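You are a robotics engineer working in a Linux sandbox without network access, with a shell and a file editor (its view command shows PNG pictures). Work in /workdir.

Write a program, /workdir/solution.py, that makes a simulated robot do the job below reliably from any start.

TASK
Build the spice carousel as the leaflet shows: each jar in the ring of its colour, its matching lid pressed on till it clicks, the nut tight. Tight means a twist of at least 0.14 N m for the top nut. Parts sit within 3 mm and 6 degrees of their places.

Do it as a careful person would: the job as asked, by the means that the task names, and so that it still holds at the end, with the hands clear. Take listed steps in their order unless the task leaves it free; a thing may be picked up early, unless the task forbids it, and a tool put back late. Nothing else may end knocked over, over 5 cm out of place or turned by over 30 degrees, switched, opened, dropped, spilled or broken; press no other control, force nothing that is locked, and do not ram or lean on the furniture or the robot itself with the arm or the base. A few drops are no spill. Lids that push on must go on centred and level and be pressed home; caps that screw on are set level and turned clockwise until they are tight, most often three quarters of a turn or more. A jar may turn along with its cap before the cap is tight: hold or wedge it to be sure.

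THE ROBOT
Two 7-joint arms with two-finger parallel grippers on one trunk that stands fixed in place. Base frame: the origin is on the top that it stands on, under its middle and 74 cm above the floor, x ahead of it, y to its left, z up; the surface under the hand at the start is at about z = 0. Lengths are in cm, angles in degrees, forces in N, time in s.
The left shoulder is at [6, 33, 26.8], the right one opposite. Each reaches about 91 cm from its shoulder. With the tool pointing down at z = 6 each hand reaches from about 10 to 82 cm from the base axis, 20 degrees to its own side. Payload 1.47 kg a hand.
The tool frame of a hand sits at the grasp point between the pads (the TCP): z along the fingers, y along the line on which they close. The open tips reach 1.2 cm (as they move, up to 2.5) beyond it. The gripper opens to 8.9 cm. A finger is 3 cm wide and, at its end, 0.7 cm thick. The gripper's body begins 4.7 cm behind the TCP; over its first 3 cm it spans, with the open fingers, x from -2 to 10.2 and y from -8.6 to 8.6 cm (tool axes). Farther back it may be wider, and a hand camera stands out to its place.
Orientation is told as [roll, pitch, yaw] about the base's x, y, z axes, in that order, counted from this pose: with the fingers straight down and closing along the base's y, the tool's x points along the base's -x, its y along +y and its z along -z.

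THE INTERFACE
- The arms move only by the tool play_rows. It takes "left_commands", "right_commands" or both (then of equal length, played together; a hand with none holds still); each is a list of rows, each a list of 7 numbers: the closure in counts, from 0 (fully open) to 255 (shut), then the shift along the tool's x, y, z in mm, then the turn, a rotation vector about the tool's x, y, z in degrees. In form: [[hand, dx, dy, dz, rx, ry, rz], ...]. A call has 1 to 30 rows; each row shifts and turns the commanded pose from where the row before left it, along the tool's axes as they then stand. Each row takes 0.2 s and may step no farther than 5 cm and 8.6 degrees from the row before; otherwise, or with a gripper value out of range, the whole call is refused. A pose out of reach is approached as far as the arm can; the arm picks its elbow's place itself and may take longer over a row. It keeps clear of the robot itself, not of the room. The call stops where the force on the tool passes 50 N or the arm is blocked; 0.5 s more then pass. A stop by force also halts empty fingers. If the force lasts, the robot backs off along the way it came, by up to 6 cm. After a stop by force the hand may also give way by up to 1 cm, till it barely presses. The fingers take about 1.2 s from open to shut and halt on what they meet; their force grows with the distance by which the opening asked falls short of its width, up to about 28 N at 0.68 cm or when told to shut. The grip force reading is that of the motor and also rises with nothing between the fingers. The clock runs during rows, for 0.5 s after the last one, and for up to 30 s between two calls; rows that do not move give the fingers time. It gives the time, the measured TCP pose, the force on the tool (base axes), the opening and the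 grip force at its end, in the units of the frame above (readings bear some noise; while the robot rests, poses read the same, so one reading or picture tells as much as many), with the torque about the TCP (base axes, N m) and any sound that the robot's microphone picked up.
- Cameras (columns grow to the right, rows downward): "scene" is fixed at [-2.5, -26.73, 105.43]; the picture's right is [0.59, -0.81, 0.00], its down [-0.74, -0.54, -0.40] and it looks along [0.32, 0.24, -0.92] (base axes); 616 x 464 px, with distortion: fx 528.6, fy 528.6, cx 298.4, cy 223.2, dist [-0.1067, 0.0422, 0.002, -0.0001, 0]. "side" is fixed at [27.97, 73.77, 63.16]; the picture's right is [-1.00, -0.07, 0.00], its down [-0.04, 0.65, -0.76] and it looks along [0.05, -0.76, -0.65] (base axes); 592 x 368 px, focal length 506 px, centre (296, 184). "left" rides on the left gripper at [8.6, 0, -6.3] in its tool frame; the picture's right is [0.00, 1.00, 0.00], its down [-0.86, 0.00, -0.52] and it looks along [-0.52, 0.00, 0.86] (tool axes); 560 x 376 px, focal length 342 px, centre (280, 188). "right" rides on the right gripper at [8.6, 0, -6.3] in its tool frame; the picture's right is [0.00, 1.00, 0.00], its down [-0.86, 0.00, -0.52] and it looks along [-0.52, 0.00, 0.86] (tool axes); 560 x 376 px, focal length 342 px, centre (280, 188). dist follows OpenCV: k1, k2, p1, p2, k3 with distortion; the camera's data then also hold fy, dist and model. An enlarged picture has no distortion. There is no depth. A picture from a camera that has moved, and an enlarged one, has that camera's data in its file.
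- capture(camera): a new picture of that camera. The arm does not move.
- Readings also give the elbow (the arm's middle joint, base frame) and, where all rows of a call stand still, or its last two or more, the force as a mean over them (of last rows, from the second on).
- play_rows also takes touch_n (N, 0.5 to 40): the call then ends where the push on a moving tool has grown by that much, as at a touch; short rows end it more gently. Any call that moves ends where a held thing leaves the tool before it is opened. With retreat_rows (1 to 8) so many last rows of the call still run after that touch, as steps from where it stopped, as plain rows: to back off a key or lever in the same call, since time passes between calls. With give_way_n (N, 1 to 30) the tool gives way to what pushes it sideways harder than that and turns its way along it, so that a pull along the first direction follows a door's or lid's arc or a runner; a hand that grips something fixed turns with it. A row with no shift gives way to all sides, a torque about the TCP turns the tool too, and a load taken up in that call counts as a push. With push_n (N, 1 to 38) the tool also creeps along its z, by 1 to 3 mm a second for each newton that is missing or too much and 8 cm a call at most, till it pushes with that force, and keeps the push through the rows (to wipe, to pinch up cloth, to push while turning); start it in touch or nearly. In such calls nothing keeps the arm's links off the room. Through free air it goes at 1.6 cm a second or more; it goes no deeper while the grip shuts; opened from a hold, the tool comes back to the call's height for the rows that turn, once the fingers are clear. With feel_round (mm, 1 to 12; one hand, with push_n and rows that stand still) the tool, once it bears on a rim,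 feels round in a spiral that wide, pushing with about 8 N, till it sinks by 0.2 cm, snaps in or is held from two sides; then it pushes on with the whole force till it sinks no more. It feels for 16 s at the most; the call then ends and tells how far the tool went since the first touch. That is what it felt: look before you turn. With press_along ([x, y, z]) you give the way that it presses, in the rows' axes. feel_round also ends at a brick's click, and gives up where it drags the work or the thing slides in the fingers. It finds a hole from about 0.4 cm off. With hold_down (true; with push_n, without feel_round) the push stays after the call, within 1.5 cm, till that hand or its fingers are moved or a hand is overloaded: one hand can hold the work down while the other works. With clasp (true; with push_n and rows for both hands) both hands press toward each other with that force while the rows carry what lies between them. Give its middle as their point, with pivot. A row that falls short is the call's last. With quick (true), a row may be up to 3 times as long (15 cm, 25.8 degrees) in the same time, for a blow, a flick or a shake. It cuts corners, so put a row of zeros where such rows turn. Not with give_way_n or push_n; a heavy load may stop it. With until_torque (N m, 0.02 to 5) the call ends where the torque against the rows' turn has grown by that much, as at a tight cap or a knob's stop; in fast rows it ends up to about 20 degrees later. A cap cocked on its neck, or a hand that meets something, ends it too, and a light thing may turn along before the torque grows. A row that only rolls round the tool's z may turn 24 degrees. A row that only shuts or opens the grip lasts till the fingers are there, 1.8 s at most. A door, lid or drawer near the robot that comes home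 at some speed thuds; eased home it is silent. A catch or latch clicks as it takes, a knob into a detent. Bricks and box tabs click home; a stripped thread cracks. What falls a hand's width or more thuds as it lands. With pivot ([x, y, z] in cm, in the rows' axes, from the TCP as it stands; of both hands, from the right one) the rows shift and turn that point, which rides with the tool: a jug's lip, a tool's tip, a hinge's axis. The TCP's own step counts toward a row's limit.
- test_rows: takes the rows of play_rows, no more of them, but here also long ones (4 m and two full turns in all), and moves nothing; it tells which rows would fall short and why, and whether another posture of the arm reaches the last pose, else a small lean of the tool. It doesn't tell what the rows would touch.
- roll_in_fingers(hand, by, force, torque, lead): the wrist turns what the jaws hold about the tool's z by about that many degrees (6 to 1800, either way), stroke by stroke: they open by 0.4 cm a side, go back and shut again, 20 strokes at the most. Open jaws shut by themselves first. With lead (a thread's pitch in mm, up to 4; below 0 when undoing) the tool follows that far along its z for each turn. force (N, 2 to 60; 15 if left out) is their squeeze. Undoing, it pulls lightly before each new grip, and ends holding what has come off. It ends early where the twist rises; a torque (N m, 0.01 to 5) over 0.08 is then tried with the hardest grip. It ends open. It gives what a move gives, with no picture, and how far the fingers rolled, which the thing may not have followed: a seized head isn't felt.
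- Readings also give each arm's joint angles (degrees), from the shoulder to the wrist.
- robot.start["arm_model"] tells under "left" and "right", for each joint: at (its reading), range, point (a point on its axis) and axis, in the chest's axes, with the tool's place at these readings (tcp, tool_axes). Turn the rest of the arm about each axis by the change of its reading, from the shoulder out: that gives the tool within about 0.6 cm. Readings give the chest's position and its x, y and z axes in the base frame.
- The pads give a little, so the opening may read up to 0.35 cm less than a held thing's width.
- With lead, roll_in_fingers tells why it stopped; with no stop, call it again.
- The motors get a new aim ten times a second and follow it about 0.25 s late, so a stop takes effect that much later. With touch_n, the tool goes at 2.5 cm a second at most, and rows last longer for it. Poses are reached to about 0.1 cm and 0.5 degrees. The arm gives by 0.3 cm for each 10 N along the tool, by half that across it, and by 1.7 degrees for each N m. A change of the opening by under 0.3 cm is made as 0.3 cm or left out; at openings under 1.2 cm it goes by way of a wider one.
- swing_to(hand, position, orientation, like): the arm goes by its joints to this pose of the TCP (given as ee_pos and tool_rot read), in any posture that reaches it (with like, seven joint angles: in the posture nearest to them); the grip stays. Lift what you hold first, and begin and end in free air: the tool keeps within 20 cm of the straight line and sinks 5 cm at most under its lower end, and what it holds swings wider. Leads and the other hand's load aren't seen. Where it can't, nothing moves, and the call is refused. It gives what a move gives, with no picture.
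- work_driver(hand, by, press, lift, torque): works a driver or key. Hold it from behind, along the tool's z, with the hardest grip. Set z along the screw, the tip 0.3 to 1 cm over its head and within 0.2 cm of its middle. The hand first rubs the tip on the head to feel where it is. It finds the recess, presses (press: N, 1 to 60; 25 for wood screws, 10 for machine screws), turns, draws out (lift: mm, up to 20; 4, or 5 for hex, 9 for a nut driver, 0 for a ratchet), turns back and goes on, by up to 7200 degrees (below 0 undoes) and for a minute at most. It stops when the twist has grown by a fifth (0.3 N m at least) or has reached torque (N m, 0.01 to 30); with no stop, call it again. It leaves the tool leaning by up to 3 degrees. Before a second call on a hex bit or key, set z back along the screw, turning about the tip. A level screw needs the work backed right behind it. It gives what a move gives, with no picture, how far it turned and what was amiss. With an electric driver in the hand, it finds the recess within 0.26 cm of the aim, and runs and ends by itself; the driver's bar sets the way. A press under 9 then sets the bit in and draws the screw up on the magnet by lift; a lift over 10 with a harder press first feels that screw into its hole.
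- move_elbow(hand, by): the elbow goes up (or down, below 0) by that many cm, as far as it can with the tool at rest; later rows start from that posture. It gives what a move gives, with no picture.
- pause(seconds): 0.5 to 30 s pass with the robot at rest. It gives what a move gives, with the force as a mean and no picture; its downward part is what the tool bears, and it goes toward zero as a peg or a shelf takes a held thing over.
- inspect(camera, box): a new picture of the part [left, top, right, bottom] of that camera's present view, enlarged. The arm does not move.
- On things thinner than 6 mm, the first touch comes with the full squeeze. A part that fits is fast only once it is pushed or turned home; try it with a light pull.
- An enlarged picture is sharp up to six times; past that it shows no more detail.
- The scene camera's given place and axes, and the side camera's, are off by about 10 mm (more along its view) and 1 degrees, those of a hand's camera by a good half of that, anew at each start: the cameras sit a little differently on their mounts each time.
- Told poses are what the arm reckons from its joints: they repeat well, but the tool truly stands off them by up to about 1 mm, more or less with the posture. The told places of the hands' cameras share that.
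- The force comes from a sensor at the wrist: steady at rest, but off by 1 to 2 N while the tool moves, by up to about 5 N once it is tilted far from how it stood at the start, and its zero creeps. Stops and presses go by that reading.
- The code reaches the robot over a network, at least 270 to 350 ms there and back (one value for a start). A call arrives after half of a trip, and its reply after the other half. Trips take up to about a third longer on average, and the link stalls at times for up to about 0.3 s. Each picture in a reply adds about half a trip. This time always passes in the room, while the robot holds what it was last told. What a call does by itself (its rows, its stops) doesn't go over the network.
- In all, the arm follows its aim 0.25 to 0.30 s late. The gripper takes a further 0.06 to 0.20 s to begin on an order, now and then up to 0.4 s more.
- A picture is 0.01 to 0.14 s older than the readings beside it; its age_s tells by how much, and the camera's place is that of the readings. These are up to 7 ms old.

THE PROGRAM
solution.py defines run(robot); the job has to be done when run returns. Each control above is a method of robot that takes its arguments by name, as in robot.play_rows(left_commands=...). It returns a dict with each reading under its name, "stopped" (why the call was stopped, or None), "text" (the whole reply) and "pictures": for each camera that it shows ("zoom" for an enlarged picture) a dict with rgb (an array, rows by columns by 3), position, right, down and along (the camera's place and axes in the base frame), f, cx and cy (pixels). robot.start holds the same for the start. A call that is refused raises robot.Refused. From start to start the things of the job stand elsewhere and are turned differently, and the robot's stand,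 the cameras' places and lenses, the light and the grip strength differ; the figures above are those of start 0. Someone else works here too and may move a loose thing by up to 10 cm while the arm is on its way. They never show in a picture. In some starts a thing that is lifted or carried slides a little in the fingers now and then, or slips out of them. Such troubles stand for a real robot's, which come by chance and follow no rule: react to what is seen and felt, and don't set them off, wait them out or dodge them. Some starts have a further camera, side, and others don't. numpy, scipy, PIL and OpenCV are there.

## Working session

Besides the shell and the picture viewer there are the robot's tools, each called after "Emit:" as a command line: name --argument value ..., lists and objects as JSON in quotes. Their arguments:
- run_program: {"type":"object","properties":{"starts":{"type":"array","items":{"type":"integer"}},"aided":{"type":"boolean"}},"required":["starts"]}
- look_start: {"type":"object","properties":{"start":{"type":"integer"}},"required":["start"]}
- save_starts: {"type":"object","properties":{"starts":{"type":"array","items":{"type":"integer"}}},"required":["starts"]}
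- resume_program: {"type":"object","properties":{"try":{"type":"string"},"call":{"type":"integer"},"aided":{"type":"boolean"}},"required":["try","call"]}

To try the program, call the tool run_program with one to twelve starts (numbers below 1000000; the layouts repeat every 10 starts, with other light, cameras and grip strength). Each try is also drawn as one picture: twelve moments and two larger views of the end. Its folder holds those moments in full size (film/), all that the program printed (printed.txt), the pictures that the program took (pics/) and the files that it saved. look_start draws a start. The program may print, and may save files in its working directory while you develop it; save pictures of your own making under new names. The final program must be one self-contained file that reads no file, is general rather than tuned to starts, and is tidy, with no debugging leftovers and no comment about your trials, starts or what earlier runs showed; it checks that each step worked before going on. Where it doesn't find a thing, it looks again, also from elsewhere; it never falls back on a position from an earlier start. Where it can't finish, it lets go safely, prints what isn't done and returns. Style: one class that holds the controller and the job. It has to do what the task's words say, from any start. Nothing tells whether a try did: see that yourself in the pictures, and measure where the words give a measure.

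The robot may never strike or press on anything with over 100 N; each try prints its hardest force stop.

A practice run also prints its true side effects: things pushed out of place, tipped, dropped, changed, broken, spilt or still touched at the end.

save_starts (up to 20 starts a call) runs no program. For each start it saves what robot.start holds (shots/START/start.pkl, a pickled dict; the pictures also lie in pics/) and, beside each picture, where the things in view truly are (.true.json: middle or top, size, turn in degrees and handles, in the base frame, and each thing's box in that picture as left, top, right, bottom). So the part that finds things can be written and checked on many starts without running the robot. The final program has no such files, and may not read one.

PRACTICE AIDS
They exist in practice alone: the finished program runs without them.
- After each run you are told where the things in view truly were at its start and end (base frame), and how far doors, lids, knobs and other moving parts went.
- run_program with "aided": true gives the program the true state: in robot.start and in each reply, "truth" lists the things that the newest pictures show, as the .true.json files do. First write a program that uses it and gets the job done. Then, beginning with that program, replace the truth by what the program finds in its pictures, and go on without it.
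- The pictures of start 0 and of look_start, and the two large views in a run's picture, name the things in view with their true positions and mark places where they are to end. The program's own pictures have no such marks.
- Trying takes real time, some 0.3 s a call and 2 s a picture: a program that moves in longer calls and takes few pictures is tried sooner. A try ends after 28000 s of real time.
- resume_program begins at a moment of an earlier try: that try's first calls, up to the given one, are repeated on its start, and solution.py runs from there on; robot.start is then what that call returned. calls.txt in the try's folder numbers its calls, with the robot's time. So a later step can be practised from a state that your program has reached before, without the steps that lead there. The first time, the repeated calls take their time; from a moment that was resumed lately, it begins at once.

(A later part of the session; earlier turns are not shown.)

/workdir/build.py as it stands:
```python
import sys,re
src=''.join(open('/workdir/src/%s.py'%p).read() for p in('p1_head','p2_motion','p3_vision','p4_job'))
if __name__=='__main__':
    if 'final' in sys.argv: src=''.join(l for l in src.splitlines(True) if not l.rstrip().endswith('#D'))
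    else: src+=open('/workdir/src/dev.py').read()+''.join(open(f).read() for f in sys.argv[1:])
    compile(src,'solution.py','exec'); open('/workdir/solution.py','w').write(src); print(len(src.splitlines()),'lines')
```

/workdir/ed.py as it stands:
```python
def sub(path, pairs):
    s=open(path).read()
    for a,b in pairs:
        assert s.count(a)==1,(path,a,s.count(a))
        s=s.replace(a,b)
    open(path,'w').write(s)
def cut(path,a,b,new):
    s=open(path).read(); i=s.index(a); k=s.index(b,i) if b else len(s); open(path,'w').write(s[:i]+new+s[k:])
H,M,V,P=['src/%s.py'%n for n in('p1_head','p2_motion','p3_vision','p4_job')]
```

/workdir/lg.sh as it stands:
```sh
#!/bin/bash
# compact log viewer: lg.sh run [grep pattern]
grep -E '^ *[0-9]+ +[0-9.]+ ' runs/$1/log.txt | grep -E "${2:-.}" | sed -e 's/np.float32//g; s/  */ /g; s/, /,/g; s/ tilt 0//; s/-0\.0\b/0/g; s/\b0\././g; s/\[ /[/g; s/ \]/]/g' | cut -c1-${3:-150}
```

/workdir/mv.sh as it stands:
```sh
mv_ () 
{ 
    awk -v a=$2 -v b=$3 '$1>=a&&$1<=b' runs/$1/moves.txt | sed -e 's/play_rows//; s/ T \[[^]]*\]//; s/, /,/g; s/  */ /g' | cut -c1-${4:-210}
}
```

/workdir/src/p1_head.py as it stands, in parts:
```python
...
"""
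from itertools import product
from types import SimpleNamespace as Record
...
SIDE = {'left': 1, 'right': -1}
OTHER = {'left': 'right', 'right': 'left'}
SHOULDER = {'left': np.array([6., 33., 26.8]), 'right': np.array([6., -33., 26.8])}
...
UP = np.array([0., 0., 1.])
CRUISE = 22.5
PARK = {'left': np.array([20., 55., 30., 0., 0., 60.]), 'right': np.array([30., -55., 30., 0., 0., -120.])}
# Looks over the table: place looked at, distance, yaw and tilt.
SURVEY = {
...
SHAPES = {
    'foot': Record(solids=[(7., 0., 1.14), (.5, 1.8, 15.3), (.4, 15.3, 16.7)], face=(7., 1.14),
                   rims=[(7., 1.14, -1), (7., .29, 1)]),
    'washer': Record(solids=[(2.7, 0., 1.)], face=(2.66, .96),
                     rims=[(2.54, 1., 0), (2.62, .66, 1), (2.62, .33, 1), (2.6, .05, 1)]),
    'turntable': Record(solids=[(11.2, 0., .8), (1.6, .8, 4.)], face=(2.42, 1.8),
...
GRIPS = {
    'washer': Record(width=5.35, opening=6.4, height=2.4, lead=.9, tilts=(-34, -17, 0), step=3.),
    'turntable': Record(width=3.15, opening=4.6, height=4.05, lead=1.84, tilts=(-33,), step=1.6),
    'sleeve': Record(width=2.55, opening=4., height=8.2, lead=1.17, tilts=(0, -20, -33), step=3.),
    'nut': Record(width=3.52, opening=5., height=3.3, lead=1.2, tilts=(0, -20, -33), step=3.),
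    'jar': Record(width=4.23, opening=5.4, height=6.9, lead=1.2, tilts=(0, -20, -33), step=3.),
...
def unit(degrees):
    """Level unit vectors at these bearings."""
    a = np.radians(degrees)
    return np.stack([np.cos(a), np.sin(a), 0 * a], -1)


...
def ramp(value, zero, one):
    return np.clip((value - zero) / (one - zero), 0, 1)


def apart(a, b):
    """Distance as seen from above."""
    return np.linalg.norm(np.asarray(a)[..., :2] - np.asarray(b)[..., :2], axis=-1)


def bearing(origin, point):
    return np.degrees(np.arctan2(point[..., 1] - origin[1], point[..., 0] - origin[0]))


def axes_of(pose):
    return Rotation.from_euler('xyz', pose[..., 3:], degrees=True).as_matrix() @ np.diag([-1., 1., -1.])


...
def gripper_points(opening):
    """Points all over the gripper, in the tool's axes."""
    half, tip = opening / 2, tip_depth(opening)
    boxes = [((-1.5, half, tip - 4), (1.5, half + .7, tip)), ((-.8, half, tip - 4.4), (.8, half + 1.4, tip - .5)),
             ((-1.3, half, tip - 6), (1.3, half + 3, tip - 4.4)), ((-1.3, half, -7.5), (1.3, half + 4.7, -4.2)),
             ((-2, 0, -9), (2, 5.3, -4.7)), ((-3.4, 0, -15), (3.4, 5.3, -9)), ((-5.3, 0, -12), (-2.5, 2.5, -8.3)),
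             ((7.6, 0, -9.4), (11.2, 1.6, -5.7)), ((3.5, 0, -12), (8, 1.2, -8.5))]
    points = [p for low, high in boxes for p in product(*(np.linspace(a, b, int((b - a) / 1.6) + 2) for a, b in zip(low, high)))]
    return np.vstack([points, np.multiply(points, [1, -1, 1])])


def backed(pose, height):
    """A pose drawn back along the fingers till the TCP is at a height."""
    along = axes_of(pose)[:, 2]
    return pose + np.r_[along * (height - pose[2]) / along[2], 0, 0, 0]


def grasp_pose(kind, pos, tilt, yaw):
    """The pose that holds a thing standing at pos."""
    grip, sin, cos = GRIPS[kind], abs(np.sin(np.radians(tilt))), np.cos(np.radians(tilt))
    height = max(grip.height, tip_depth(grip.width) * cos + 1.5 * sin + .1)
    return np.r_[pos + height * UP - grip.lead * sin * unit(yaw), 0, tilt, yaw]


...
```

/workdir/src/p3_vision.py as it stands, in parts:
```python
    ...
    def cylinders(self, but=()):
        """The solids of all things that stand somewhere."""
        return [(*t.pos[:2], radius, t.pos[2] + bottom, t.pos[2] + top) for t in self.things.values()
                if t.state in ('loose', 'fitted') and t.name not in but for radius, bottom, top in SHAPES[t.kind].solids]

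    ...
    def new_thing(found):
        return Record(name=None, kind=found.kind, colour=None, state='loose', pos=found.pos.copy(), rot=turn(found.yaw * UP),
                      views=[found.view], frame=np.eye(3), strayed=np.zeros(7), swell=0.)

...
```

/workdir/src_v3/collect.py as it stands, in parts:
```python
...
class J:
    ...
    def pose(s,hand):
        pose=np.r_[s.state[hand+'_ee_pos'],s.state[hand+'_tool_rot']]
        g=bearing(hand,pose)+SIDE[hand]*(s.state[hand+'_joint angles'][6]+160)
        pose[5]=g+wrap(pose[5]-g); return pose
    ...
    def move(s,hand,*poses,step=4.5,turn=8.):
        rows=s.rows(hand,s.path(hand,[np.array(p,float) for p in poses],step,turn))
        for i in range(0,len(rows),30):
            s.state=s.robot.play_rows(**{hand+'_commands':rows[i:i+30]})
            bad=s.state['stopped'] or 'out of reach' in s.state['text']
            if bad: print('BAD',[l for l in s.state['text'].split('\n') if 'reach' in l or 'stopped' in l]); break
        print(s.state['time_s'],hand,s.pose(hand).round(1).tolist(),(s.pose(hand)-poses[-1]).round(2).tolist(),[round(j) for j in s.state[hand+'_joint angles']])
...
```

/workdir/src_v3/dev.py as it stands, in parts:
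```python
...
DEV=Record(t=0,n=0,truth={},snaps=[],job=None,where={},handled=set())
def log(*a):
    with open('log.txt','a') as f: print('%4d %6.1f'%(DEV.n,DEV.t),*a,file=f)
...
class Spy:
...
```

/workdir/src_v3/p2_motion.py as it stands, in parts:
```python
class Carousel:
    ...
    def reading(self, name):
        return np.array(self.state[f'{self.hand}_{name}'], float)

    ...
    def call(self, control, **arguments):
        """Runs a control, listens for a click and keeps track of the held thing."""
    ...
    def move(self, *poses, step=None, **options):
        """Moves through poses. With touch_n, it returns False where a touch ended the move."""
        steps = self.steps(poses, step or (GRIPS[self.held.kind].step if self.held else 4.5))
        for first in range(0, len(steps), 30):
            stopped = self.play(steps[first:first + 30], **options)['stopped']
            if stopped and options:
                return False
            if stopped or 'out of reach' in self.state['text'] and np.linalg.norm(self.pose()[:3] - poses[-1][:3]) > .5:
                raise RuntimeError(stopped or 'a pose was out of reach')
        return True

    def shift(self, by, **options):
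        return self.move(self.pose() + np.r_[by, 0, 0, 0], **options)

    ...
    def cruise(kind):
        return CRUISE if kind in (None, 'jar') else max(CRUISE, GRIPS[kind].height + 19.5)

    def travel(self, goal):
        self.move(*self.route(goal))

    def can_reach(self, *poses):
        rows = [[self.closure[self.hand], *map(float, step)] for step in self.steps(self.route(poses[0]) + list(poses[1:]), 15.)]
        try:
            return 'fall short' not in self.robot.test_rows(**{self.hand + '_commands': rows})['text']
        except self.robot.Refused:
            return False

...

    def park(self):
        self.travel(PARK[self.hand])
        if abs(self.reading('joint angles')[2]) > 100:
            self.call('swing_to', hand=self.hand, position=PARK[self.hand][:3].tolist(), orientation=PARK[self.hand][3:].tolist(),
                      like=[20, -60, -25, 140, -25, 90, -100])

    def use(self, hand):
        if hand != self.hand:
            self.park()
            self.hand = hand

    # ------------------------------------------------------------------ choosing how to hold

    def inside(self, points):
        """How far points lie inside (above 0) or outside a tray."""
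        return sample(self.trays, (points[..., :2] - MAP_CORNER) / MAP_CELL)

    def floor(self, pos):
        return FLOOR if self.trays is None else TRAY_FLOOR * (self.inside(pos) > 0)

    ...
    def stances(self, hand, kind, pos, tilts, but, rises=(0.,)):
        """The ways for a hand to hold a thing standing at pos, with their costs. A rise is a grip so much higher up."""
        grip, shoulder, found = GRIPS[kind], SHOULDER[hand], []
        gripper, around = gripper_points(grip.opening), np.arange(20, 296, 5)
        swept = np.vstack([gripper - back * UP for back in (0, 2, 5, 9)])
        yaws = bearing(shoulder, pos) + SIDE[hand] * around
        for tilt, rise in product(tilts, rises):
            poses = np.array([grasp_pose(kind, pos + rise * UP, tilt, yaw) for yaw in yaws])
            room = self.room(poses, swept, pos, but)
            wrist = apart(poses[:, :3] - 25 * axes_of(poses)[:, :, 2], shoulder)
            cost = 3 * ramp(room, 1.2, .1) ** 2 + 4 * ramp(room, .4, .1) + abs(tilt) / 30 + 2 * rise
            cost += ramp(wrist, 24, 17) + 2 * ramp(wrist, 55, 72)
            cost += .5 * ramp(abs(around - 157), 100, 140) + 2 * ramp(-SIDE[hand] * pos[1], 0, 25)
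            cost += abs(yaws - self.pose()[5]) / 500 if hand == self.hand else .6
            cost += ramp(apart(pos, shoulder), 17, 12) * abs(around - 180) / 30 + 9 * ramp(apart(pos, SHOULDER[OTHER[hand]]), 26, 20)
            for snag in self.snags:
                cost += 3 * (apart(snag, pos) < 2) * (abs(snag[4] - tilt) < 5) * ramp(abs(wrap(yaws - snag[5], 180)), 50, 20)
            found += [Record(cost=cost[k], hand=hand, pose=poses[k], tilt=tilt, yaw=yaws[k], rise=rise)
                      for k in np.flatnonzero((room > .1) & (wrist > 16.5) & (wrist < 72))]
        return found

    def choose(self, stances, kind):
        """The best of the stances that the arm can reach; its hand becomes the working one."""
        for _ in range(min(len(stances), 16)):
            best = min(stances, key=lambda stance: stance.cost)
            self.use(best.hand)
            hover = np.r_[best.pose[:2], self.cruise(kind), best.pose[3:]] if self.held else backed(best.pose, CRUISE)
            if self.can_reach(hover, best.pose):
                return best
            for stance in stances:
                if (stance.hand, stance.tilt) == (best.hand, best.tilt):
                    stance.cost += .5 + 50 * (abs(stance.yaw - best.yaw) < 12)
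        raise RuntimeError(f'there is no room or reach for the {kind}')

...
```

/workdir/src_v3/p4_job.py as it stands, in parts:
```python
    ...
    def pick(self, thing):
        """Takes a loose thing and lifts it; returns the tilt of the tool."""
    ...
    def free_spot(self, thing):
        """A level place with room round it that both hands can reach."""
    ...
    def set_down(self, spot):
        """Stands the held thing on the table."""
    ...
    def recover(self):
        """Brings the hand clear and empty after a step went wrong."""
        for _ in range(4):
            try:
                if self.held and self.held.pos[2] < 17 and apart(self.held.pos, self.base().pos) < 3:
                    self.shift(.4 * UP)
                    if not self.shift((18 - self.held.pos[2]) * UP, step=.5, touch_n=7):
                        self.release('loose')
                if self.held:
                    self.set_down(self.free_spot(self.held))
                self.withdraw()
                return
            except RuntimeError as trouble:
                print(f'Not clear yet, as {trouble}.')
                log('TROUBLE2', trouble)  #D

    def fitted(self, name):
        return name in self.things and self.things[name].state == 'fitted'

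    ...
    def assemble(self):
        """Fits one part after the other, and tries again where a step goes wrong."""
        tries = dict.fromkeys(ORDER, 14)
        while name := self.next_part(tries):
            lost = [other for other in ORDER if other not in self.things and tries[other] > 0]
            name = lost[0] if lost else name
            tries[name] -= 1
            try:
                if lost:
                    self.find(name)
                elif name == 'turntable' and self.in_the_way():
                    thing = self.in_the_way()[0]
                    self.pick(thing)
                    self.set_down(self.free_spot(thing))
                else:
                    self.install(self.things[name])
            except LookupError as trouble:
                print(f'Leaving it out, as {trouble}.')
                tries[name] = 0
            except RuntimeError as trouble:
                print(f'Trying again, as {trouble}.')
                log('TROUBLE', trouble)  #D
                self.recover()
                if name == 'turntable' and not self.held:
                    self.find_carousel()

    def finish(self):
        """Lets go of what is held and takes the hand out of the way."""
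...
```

View /workdir/view/reach.png

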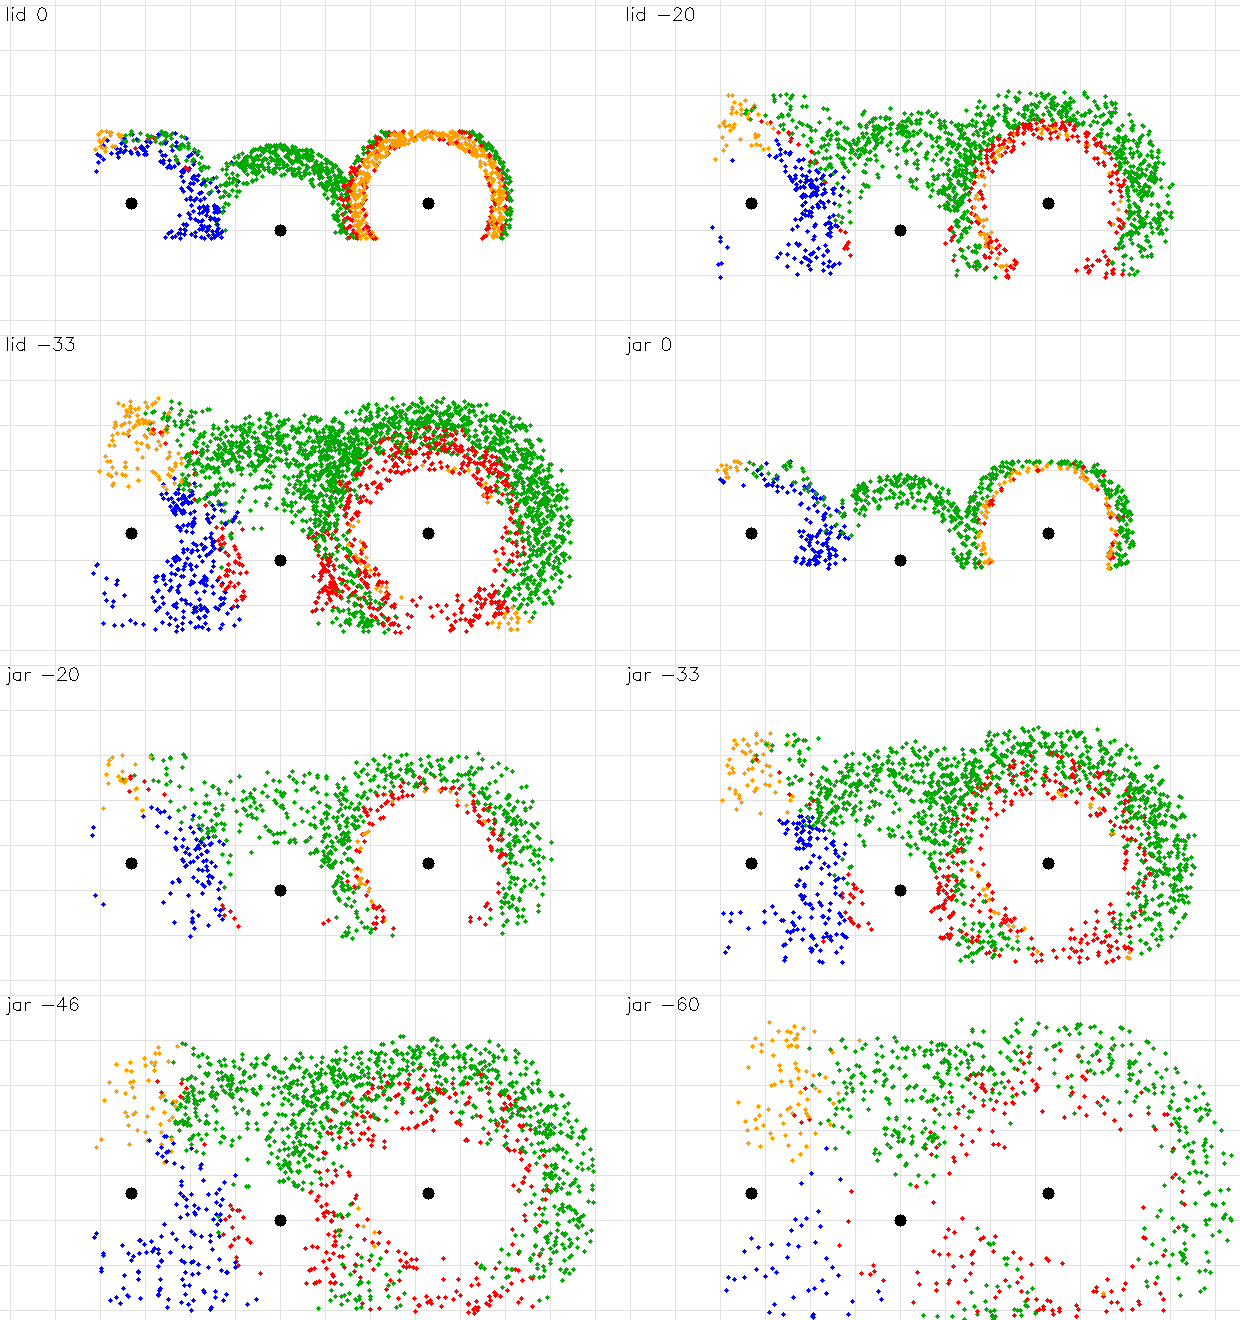

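```bash
cd /workdir; cat > t22.py <<'EOF'
from t21 import *
for d in D:
    d.r=apart(d.p,SHOULDER[d.hand]); d.o=apart(d.p,SHOULDER[OTHER[d.hand]]); d.w=d.g[:3]-25*axes_of(d.g)[:,2]; d.wr=apart(d.w,SHOULDER[d.hand]); d.wo=apart(d.w,SHOULDER[OTHER[d.hand]]); d.wt=apart(d.w,(0,0))
if __name__=='__main__':
  rb=[9,10,11,12,13.5,15,17,19]
  print('own hand, front (wrist x>8), around 140..220: pass% by distance',rb)
  for kind,tilt in [('lid',0),('lid',-20),('lid',-33),('jar',0),('jar',-20),('jar',-33),('jar',-46),('jar',-60)]:
    row=[]
    for a,b in zip(rb,rb[1:]):
        S=[d.ok for d in D if d.kind==kind and d.tilt==tilt and a<=d.r<b and 140<d.around<220 and d.w[0]>8 and d.wt>14]
        row.append('%3d/%-3d'%(sum(S),len(S)))
    print(kind,'%3d'%tilt,*row)
  print('by around, r<13'); ab=[20,100,130,150,170,190,210,230,260,296]; print(ab)
  for kind,tilt in [('lid',-20),('lid',-33),('jar',-20),('jar',-33),('jar',-46),('jar',-60)]:
    print(kind,tilt,*['%3d/%-3d'%(sum(S),len(S)) for a,b in zip(ab,ab[1:]) for S in [[d.ok for d in D if d.kind==kind and d.tilt==tilt and d.r<13 and a<=d.around<b and d.w[0]>8 and d.wt>14]]])
  print('other hand by distance from the other shoulder (wr<70,wo>20,wx>12)')
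  for kind,tilt in [('lid',-20),('lid',-33),('jar',-20),('jar',-33),('jar',-46),('jar',-60)]:
    print(kind,tilt,*['%3d/%-3d'%(sum(S),len(S)) for a,b in zip(rb,rb[1:]) for S in [[d.ok for d in D if d.kind==kind and d.tilt==tilt and a<=d.o<b and d.wr<68 and d.wo>20 and d.w[0]>12]]])
EOF
python3 t22.py
```

```text
own hand, front (wrist x>8), around 140..220: pass% by distance [9, 10, 11, 12, 13.5, 15, 17, 19]
lid   0   0/0     0/0     0/0     0/0     0/44    0/52   26/51 
lid -20   6/19   16/21   15/15   51/51   44/44   67/67   42/42 
lid -33  23/45   35/41   54/54   70/70   88/88  120/120  92/92 
jar   0   0/0     0/0     0/0     0/0     0/13   18/24   29/29 
jar -20   4/12    6/12   17/17   24/24   28/28   29/29   20/20 
jar -33   5/17   26/31   35/35   63/63   40/40   75/75   39/39 
jar -46   2/9    12/16   22/22   40/40   41/41   58/58   62/62 
jar -60   2/10   14/14   16/16   17/17   27/27   38/38   29/29 
by around, r<13
[20, 100, 130, 150, 170, 190, 210, 230, 260, 296]
lid -20   0/5     3/22   14/25   14/16   19/19   21/25   14/24    8/31    0/5  
lid -33   0/15   16/41   36/54   43/48   41/42   36/41   39/52   20/53    0/9  
jar -20   0/2     4/19    7/13   11/14   17/19    6/10    9/14    1/9     0/7  
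jar -33   0/10   18/49   17/24   22/29   27/29   31/37   19/27    9/23    0/6  
jar -46   1/24   10/31   17/21   11/16   20/21   24/27   11/16   18/39    0/8  
jar -60   0/6     8/19    8/10   13/15    8/8    14/19    4/9     7/19    1/4  
other hand by distance from the other shoulder (wr<70,wo>20,wx>12)
lid -20   0/0     0/0     2/2     2/2     4/4     5/5    18/18 
lid -33   1/3     3/7     3/5    15/19   18/21   18/25   16/23 
jar -20   0/0     0/0     2/2     0/0     2/2     6/6     6/7  
jar -33   0/2     2/2     4/5     5/6     6/7    12/14    8/10 
jar -46   1/6     1/1     3/5     6/8    10/11   15/17    8/10 
jar -60   0/0     0/4     1/4     6/8     2/6     4/8     7/13 
```

```bash
cd /workdir; cat > t23.py <<'EOF'
from t22 import *
G=gripper_points(5.6)
S=[d for d in D if d.r<15 and d.w[0]>8 and d.wt>14 and d.wr>18.5 and d.tilt and ('body' in d.why or d.ok)]
# distance from the shoulder axis of points along the tool
for name,q in [('tcp',(0,0,0)),('z-5',(0,0,-5)),('z-10',(0,0,-10)),('z-15',(0,0,-15)),('side',(-5,0,-10)),('side',(-3,0,-10)),('z-20',(0,0,-20))]:
    v=np.array([apart(d.g[:3]+axes_of(d.g)@np.array(q),SHOULDER[d.hand]) for d in S]); ok=np.array([d.ok for d in S])
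    ts=np.arange(5,30,.25); e=[((v>t)!=ok).sum() for t in ts]; print(name,q,'thr',ts[np.argmin(e)],'errors',min(e),'of',len(S),(~ok).sum())
for lab,sel in [('all',G),('fingers',G[G[:,2]>-4.2]),('knuckle',G[(G[:,2]<=-4.2)&(G[:,2]>-9)]),('body',G[G[:,2]<=-9])]:
    v=np.array([apart(d.g[:3]+sel@axes_of(d.g).T,SHOULDER[d.hand]).min() for d in S])
    e=[((v>t)!=ok).sum() for t in ts]; print(lab,'thr',ts[np.argmin(e)],'errors',min(e))
for s in sorted({d.start for d in D}):
    T=[(round(float(d.r+GRIPS[d.kind].lead*np.sin(np.radians(-d.tilt))),1),d.ok) for d in S if d.start==s and 165<d.around<195 and d.r<11]
    print(s,'ok',sorted(r for r,o in T if o)[:6],'bad',sorted(r for r,o in T if not o)[-6:])
EOF
python3 t23.py
```

```text
tcp (0, 0, 0) thr 11.25 errors 350 of 1916 464
z-5 (0, 0, -5) thr 13.75 errors 264 of 1916 464
z-10 (0, 0, -10) thr 15.5 errors 260 of 1916 464
z-15 (0, 0, -15) thr 17.0 errors 320 of 1916 464
side (-5, 0, -10) thr 11.5 errors 458 of 1916 464
side (-3, 0, -10) thr 13.25 errors 379 of 1916 464
z-20 (0, 0, -20) thr 18.75 errors 396 of 1916 464
all thr 7.25 errors 138
fingers thr 7.75 errors 179
knuckle thr 7.25 errors 241
body thr 9.25 errors 267
0 ok [9.7, 10.1, 10.7, 10.8, 10.9, 11.1] bad [9.7]
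13 ok [9.6, 10.2, 10.7, 11.1, 11.4, 11.6] bad [9.7]
14 ok [9.6, 10.9, 11.0, 11.1, 11.2, 11.7] bad [10.0]
17 ok [10.1, 10.1, 10.2, 10.9, 11.3, 11.4] bad [9.9, 10.1]
2 ok [10.3, 10.8, 10.9, 10.9, 10.9, 11.2] bad [9.9]
27 ok [9.9, 10.1, 10.4, 10.5, 10.6, 10.9] bad []
32 ok [9.6, 9.7, 10.2, 10.5, 10.9, 11.1] bad [10.0, 10.3]
37 ok [10.5, 10.6, 10.8, 10.9, 10.9, 11.0] bad []
5 ok [9.9, 9.9, 10.2, 10.2, 10.4, 10.4] bad []
6 ok [11.3] bad [10.4]
```

```bash
cd /workdir; . ./mv.sh; mv_ 018_start37 93 101 330; ./lg.sh 018_start37 'sight sleeve' | head -3; mv_ 017_start27 80 90 200
```

```text
 95 204.6 right 1 {} [48.21,-17.87,22.45] [0.0,-33.4,148.2] F [-1.1,1.4,1.4] op 4.03 0.0 J [-18,18,31,99,14,90,42] []
 96 207.0 right 8 {} [23.12,-23.19,22.41] [0.2,-32.5,-150.3] F [-2.4,0.4,1.1] op 4.03 0.1 J [-9,-31,34,141,9,98,-15] []
 98 209.4 right 4 {} [17.16,-26.61,12.24] [0.0,-33.2,-150.4] F [-2.2,0.4,0.8] op 4.03 0.0 J [-5,-37,36,163,15,83,-17] []
 100 212.9 right 11 {'touch_n': 4} [15.24,-27.78,8.77] [0.0,-33.0,-149.9] F [-2.4,0.3,0.8] op 4.03 0.0 J [-3,-37,37,170,18,76,-17] ["right hand out of reach,approached as far as the arm can: row 11 (row 11: the arm would meet the robot's body; short by 0.5 cm and 0.0 degrees)"]
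 101 214.6 right 4 {} [23.05,-23.35,22.53] [-0.1,-32.9,-149.9] F [-2.5,0.5,0.9] op 4.03 0.1 J [-9,-30,34,141,9,98,-15] []
 97 207.0 sight sleeve m .95 [14.33 -28.28 -.04] d [-.2 -.17 -.] lean [.0,.0] yaw -16.0 err [-.37,-.18,-.01] [.9]
 99 209.4 sight sleeve m .98 [14.4 -28.25 .05] d [.07 .03 .09] lean [.0,.0] yaw -16.0 err [-.3,-.15,.07] [.75]
 80 189.5 right 1 {} [40.88,-4.14,22.46] [-0.6,-33.4,-144.3] F [0.0,0.3,0.0] op 4.0 0.1 J [18,28,26,83,-6,105,10] []
 81 191.6 right 6 {} [23.09,-23.21,22.53] [-0.3,-32.9,-150.2] F [-0.1,0.1,0.1] op 4.0 0.0 J [8,-26,19,141,5,97,-8] []
 83 193.8 right 4 {} [17.69,-26.48,12.52] [-0.2,-33.2,-150.2] F [0.1,-0.5,-0.1] op 4.0 0.1 J [10,-31,20,162,7,81,-9] []
 85 197.4 right 11 {'touch_n': 4} [15.29,-27.79,8.44] [0.2,-32.9,-150.9] F [-0.1,-0.1,0.3] op 4.0 0.0 J [11,-32,21,170,9,73,-8] []
 86 199.1 right 1 {} [15.3,-27.79,8.45] [0.2,-32.9,-150.9] F [-0.3,0.0,0.6] op 2.55 27.5 J [11,-32,21,170,9,73,-8] []
 87 200.3 right 2 {} [15.31,-27.73,9.95] [0.2,-32.9,-150.9] F [0.0,-0.2,-0.2] op 2.55 27.7 J [12,-35,20,169,9,77,-9] []
 88 202.3 right 5 {} [22.39,-23.75,22.52] [0.2,-32.9,-151.0] F [-0.1,-0.1,-0.1] op 2.55 27.4 J [9,-28,18,142,5,97,-7] []
 90 205.2 right 8 {} [32.14,-10.05,27.87] [0.0,-33.1,-148.4] F [0.2,-0.1,-0.1] op 2.55 28.3 J [11,3,28,105,3,105,8] []
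```

```bash
cd /workdir; cat > t24.py <<'EOF'
from t22 import *
G=gripper_points(5.6)
R=[]
for d in D:
    if d.tilt<-40 or not 16.5<d.wr<72: continue
    ax=axes_of(d.g); W=np.array([p[:3]-25*ax[:,2] for p in (d.g,backed(d.g,CRUISE))]); sh=SHOULDER[d.hand]
    col=apart(d.g[:3]+G@ax.T,sh).min()
    terms=[ramp(d.wr,24,17)+2*ramp(d.wr,55,72), 3*ramp(apart(W,(0,0)).min(),18,11), 3*ramp(W[:,0].min(),8,-2), 5*ramp(apart(W,SHOULDER[OTHER[d.hand]]).min(),26,18), 3*ramp(col,9,7)]
    R.append(terms+[d.ok,d.wr,d.tilt,col,d.kind=='lid'])
R=np.array(R,float); c=R[:,:5].sum(1)
for a,b in zip([0,.01,.5,1,1.5,2,3,4,6],[.01,.5,1,1.5,2,3,4,6,20]): m=(c>=a)&(c<b); print(a,b,m.sum(),R[m,5].mean().round(2))
for k in range(5):
    m=(c-R[:,k]<.5); print('term',k,[(round(a,1),int(mm.sum()),round(R[mm,5].mean(),2)) for a in np.linspace(0,R[:,k].max(),6)[:-1] for mm in [m&(R[:,k]>a)&(R[:,k]<=a+R[:,k].max()/5)] if mm.any()])
m=c-R[:,0]<.5
for t in (0,-20,-33):
  for lid in (1,0): print(t,lid,[(a,int(mm.sum()),round(R[mm,5].mean(),2)) for a in (16.5,17.5,18.5,19.5,20.5,22,62,64,66,68,70) for mm in [m&(R[:,7]==t)&(R[:,9]==lid)&(R[:,6]>=a)&(R[:,6]<a+(1 if a<30 else 2))] if mm.any()])
EOF
python3 t24.py | sed 's/np.float64//g'
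```

```text
0 0.01 1972 1.0
0.01 0.5 650 1.0
0.5 1 703 0.87
1 1.5 446 0.83
1.5 2 312 0.87
2 3 542 0.82
3 4 1235 0.59
4 6 1303 0.49
6 20 1133 0.16
term 0 [((0.0), 405, (1.0)), ((0.4), 354, (0.96)), ((0.8), 322, (0.54)), ((1.2), 17, (0.35)), ((1.6), 15, (0.0))]
term 1 [((0.0), 163, (1.0)), ((0.6), 161, (1.0)), ((1.2), 123, (1.0)), ((1.8), 92, (1.0)), ((2.4), 68, (1.0))]
term 2 [((0.0), 41, (1.0)), ((0.6), 32, (1.0)), ((1.2), 37, (1.0)), ((1.8), 36, (1.0)), ((2.4), 425, (0.85))]
term 3 [((0.0), 69, (1.0)), ((1.0), 62, (0.95)), ((2.0), 62, (0.97)), ((3.0), 62, (0.92)), ((4.0), 462, (0.45))]
term 4 [((0.0), 68, (1.0)), ((0.6), 95, (1.0)), ((1.2), 73, (0.95)), ((1.8), 62, (0.81)), ((2.4), 172, (0.28))]
0 1 [(16.5, 96, (0.04)), (17.5, 102, (0.57)), (18.5, 35, (0.86)), (19.5, 4, (1.0)), (20.5, 6, (1.0)), (22, 6, (1.0))]
0 0 [(16.5, 47, (1.0)), (17.5, 46, (1.0)), (18.5, 27, (1.0)), (20.5, 3, (1.0)), (22, 1, (1.0))]
-20 1 [(16.5, 8, (0.0)), (17.5, 4, (0.5)), (18.5, 16, (0.75)), (19.5, 40, (1.0)), (20.5, 69, (1.0)), (22, 61, (1.0)), (62, 1, (1.0))]
-20 0 [(16.5, 1, (1.0)), (17.5, 6, (1.0)), (18.5, 9, (1.0)), (19.5, 33, (1.0)), (20.5, 42, (1.0)), (22, 31, (1.0))]
-33 1 [(16.5, 1, (0.0)), (17.5, 7, (1.0)), (18.5, 12, (1.0)), (19.5, 15, (1.0)), (20.5, 17, (1.0)), (22, 21, (1.0)), (62, 7, (0.71)), (64, 4, (1.0)), (66, 6, (0.33)), (68, 6, (0.17)), (70, 7, (0.0))]
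-33 0 [(16.5, 2, (0.5)), (17.5, 1, (1.0)), (18.5, 8, (1.0)), (19.5, 7, (1.0)), (20.5, 10, (1.0)), (22, 17, (1.0)), (62, 6, (0.83)), (64, 1, (1.0)), (66, 4, (0.5)), (68, 4, (0.25)), (70, 5, (0.0))]
```

```bash
cd /workdir; . ./mv.sh; for r in 017_start26 018_start30 018_start21; do n=$(./lg.sh $r 'slipped' | head -1 | awk '{print $1}'); echo $r $n; mv_ $r $((n-3)) $n 260 | sed 's/J \[[^]]*\]//'; ./lg.sh $r 'found|slipped' 140; done; for r in runs/017* runs/018*; do ./lg.sh ${r#runs/} ' held ' 200 | python3 -c "
import sys,re
for l in sys.stdin:
    m=re.search(r' d \[([^\]]*)\]',l); d=[float(x if x not in('.','-.') else 0) for x in m.group(1).split()]
    if abs(d[2])>.4 or abs(d[0])>.5: print('$r'[5:],l.strip()[:150])
"; done
```

```text
017_start26 42
 39 83.1 right 1 {} [16.53,-26.32,2.82] [-0.2,-33.9,-146.9] F [0.4,0.1,0.8] op 5.35 27.3  []
 41 84.9 right 2 {} [16.49,-26.34,4.33] [-0.2,-33.9,-146.9] F [0.7,-0.1,-0.8] op 5.35 27.2  []
 42 86.7 right 8 {} [22.33,-22.64,14.53] [0.0,-33.9,-147.0] F [0.4,0.1,0.2] op 2.13 1.4  ['stopped in row 5 (right hand): the held thing left the tool; the commanded pose is now the measured one']
 42 86.7 TROUBLE the washer slipped out of the fingers
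 50 97.1 found washer m .00 [18.56 -24.39 .09] d lean [0,0] yaw 15.2 err [-.04,.11,.09] 
 360 879.1 found white jar m .00 [32.29 11.22 .5] d lean [.0,.0] yaw -22.1 err [.09,-.08,.13] 
018_start30 41
 38 86.3 right 1 {} [24.79,-33.24,3.23] [-0.2,0.1,179.2] F [0.3,0.4,0.2] op 5.41 27.7  []
 39 87.6 right 2 {} [24.77,-33.25,4.79] [-0.2,0.1,179.2] F [-0.3,0.1,-0.3] op 5.41 0.0  []
 41 88.8 right 20 {} [24.75,-33.27,5.56] [-0.2,0.1,179.2] F [0.1,0.4,-0.4] op 0.0 20.7  ['stopped in row 1 (right hand): the held thing left the tool; the commanded pose is now the measured one']
 41 88.8 TROUBLE the washer slipped out of the fingers
 49 99.2 found washer m .00 [24.7 -33.29 .42] d lean [.0,0] yaw 27.8 err [0,.01,.02] 
 329 775.9 found black jar m .00 [8.69 11.65 .03] d lean [.0,0] yaw 15.7 err [.09,-.05,.06] 
018_start21 41
 38 83.1 right 24 {'touch_n': 4} [7.92,-45.4,2.93] [-0.2,-33.9,99.4] F [-2.2,0.0,-1.8] op 6.4 0.0  []
 39 85.3 right 1 {} [7.92,-45.42,2.96] [-0.3,-33.9,99.5] F [-2.5,-0.3,-1.3] op 5.28 27.0  []
 40 86.6 right 2 {} [7.9,-45.35,4.46] [-0.2,-33.9,99.5] F [-2.4,0.2,-2.9] op 5.28 27.2  []
 41 88.3 right 8 {} [9.03,-52.41,15.19] [-0.1,-33.5,99.4] F [-2.3,-0.1,-1.8] op 2.4 1.8  ['stopped in row 5 (right hand): the held thing left the tool; the commanded pose is now the measured one']
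 41 88.3 TROUBLE the washer slipped out of the fingers
 49 98.6 found washer m .00 [8.69 -48.85 .03] d lean [.0,0] yaw -25.3 err [.19,-.05,.03] 
018_start33 205 546.6 held yellow jar m .95 off [. -.06 7.3] d [.02 -.06 .46] lean [.5,.6] op 4.24 err [-.03,-.1,.02] tilt 1
018_start33 245 613.6 held blue jar m .90 off [.06 .04 7.55] d [.09 .04 .61] lean [3.0,-.5] op 4.29 err [.33,-.1,.85]
018_start33 251 624.4 held blue jar m .98 off [-. .05 8.37] d [-.07 .05 .44] lean [-2.5,-.4] op 4.29 err [-.05,-.12,.07] tilt 2Traceback (most recent call last):
  File "<string>", line 4, in <module>
    m=re.search(r' d \[([^\]]*)\]',l); d=[float(x if x not in('.','-.') else 0) for x in m.group(1).split()]
                                                                                         ^^^^^^^
AttributeError: 'NoneType' object has no attribute 'group'
Traceback (most recent call last):
  File "<string>", line 4, in <module>
    m=re.search(r' d \[([^\]]*)\]',l); d=[float(x if x not in('.','-.') else 0) for x in m.group(1).split()]
                                                                                         ^^^^^^^
AttributeError: 'NoneType' object has no attribute 'group'
Traceback (most recent call last):
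  File "<string>", line 4, in <module>
    m=re.search(r' d \[([^\]]*)\]',l); d=[float(x if x not in('.','-.') else 0) for x in m.group(1).split()]
                                                                                         ^^^^^^^
AttributeError: 'NoneType' object has no attribute 'group'
Traceback (most recent call last):
  File "<string>", line 4, in <module>
    m=re.search(r' d \[([^\]]*)\]',l); d=[float(x if x not in('.','-.') else 0) for x in m.group(1).split()]
                                                                                         ^^^^^^^
AttributeError: 'NoneType' object has no attribute 'group'
Traceback (most recent call last):
  File "<string>", line 4, in <module>
    m=re.search(r' d \[([^\]]*)\]',l); d=[float(x if x not in('.','-.') else 0) for x in m.group(1).split()]
                                                                                         ^^^^^^^
AttributeError: 'NoneType' object has no attribute 'group'
Traceback (most recent call last):
  File "<string>", line 4, in <module>
    m=re.search(r' d \[([^\]]*)\]',l); d=[float(x if x not in('.','-.') else 0) for x in m.group(1).split()]
                                                                                         ^^^^^^^
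AttributeError: 'NoneType' object has no attribute 'group'
```

```bash
cd /workdir; cat > e5.py <<'EOF'
from ed import *
sub(H,[('''    """The pose that holds a thing standing at pos."""
''','''    """The pose that holds a thing standing at pos. Beside a shoulder's stand, the fingers take less of it."""
'''),
("""    return np.r_[pos + height * UP - grip.lead * sin * unit(yaw), 0, tilt, yaw]
""","""    shy = 1.4 * ramp(min(apart(pos, shoulder) for shoulder in SHOULDER.values()), 11., 9.8)
    return np.r_[pos + height * UP - (grip.lead + shy) * sin * unit(yaw), 0, tilt, yaw]
"""),
("""((3.5, 0, -12), (8, 1.2, -8.5))]""","""((3.5, 0, -12), (8, 1.2, -8.5)),
             ((-3.5, 0, -22), (3.5, 3.5, -15))]"""),
])
sub(M,[("""        \"\"\"Moves through poses. With touch_n, it returns False where a touch ended the move.\"\"\"""",
"""        \"\"\"Moves through poses. With touch_n, it returns False where the move ended short.\"\"\""""),
("""            if stopped and options:
                return False
            if stopped or 'out of reach' in self.state['text'] and np.linalg.norm(self.pose()[:3] - poses[-1][:3]) > .5:
                raise RuntimeError(stopped or 'a pose was out of reach')
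""","""            if stopped or 'out of reach' in self.state['text'] and np.linalg.norm(self.pose()[:3] - poses[-1][:3]) > .5:
                if options:
                    return False
                raise RuntimeError(stopped or 'a pose was out of reach')
""")])
cut(M,"    def park(self):","    def use(",'''    def park(self):
        """Takes the hand aside, by the joints where the arm is cramped or twisted."""
        goal = PARK[self.hand].copy()
        goal[4] = self.pose()[4] * bool(self.held)
        free = self.can_reach(goal)
        if free:
            self.travel(goal)
        else:
            self.shift(max(goal[2] - self.pose()[2], 1.) * UP, touch_n=10)
        if not free or abs(self.reading('joint angles')[2]) > 100:
            self.call('swing_to', hand=self.hand, position=goal[:3].tolist(), orientation=goal[3:].tolist(), like=POSTURE)

''')
sub(H,[("# Looks over the table:","POSTURE = [20, -60, -25, 140, -25, 90, -100]\n# Looks over the table:")])
cut(M,"            wrist = apart(poses[:, :3] - 25","            for snag in self.snags:",'''            wrists = np.array([poses[:, :3] - back * axes_of(poses)[:, :, 2] for back in (25, 45)])
            wrist = apart(wrists[0], shoulder)
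            cost = 3 * ramp(room, 1.2, .1) ** 2 + 4 * ramp(room, .4, .1) + abs(tilt) / 30 + 2 * rise
            cost += 2 * ramp(wrist, 24, 17) ** 2 + 2 * ramp(wrist, 55, 72) + 2 * ramp(-SIDE[hand] * pos[1], 0, 25)
            cost += 3 * ramp(apart(wrists, (0, 0)).min(0), 18, 11) + 4 * ramp(wrists[..., 0].min(0), 8, -2)
            cost += 6 * ramp(apart(wrists, SHOULDER[OTHER[hand]]).min(0), 26, 18)
            cost += .5 * ramp(abs(around - 157), 100, 140) + ramp(apart(pos, shoulder), 17, 11) * abs(around - 180) / 30
            cost += abs(yaws - self.pose()[5]) / 500 if hand == self.hand else .6
''')
cut(M,"        for _ in range(min(len(stances), 16)):","        raise RuntimeError(f'there is no room",'''        for tests in (6, 24):
            costs = np.array([stance.cost for stance in stances])
            for _ in range(min(len(stances), tests)):
                best = stances[np.argmin(costs)]
                self.use(best.hand)
                away = backed(best.pose, CRUISE)
                if self.can_reach(np.r_[best.pose[:2], self.cruise(kind), best.pose[3:]] if self.held else away, best.pose, away):
                    return best
                costs += [((s.hand, s.tilt) == (best.hand, best.tilt)) * (1 + 50 * (abs(s.yaw - best.yaw) < 12)) for s in stances]
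            self.park()
''')
sub(P,[("""                log('TROUBLE2', trouble)  #D
""","""                log('TROUBLE2', trouble)  #D
                with suppress(RuntimeError):
                    self.park()
"""),
("""                self.recover()
                if name == 'turntable' and not self.held:
""","""                self.recover()
                if self.held:
                    raise
                if name == 'turntable':
""")])
sub(H,[("from itertools import product","from contextlib import suppress\nfrom itertools import product")])
EOF
python3 e5.py; python3 build.py; cat t10.py | head -30
```

```text
1292 lines
from off import *
for k in (20,22,23,24,25,26,27,28):
    j,S=surveyed('017_start%d'%k); j.leaflet=max([45.] + [t.pos[0] + SHAPES[t.kind].solids[0][0] + .5 for t in j.things.values()]); j.map_trays(j.overviews)
    last=job_at(list(S.values())[-1]); last.trays,last.leaflet=j.trays,j.leaflet
    for h in (7.8,6.9):
        GRIPS['jar'].height=h; a=[];b=[]
        for t in j.things.values():
            if t.kind=='jar':
                st=[s for hd in SIDE for s in j.stances(hd,t.kind,t.pos,(0,),(t.name,))]; a.append(min([s.cost for s in st],default=99))
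        for t in last.things.values():
            if t.kind=='jar':
                last.hand='left'; st=last.stances('left','jar',t.pos,(0,),[t.name]+[n for n in last.things if 'lid' in n]); b.append(min([s.cost for s in st],default=99))
        print(k,h,np.round(a,1),np.round(b,1))
```

```bash
cd /workdir; cat > src/air.py <<'EOF'

class Air(Carousel):
    def sight(self,t): pass
    def sight_held(self): pass
    def set_fingers(self,o): super().set_fingers(o or GRIPS[self.fake.kind].width)
    def assemble(self):
        rng=np.random.default_rng(int(abs(self.robot.start['left_ee_pos'][0])*1000+abs(self.robot.start['right_ee_pos'][1])*77)); t0=time.time()
        while time.time()-t0<2400:
            p=np.array([rng.uniform(-1,24),rng.uniform(-56,56),0.]); d=min(apart(p,s) for s in SHOULDER.values())
            if d<9.9 or apart(p,(0,0))<11 or min(d,apart(p,(0,0)))>rng.choice([11,13,19]): continue
            kind=rng.choice(['lid','lid','jar','sleeve','nut','washer']); r=SHAPES[kind].solids[0][0]
            if min(apart(p,c)-c[2] for c in self.cylinders())<r+3 or abs(self.inside(p))<r+.5: continue
            p[2]=self.floor(p); t=self.fake=self.new_thing(Record(kind=kind,pos=p,yaw=0,view=None)); t.name='fake '+kind; self.things[t.name]=t
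            try:
                self.pick(t); self.set_down(self.free_spot(t)); log('FAKE ok',kind,p.round(1),round(d,1))
            except RuntimeError as e:
                log('FAKE bad',kind,p.round(1),round(d,1),e); self.recover()
                if self.held: log('STUCK'); return
            self.things.pop(t.name,None); self.snags=[]
            try:
                q=self.things['foot'].pos; self.travel(np.r_[q[:2],24,0,0,bearing(SHOULDER[self.hand],q)+SIDE[self.hand]*rng.uniform(40,270)])
            except RuntimeError as e: log('WANDER',e)
def run(robot):
    DEV.job=Air(Spy(robot))
    try: DEV.job.run()
    except Exception: print(traceback.format_exc()[-900:])
EOF
python3 build.py src/air.py
```

```text
1318 lines
```

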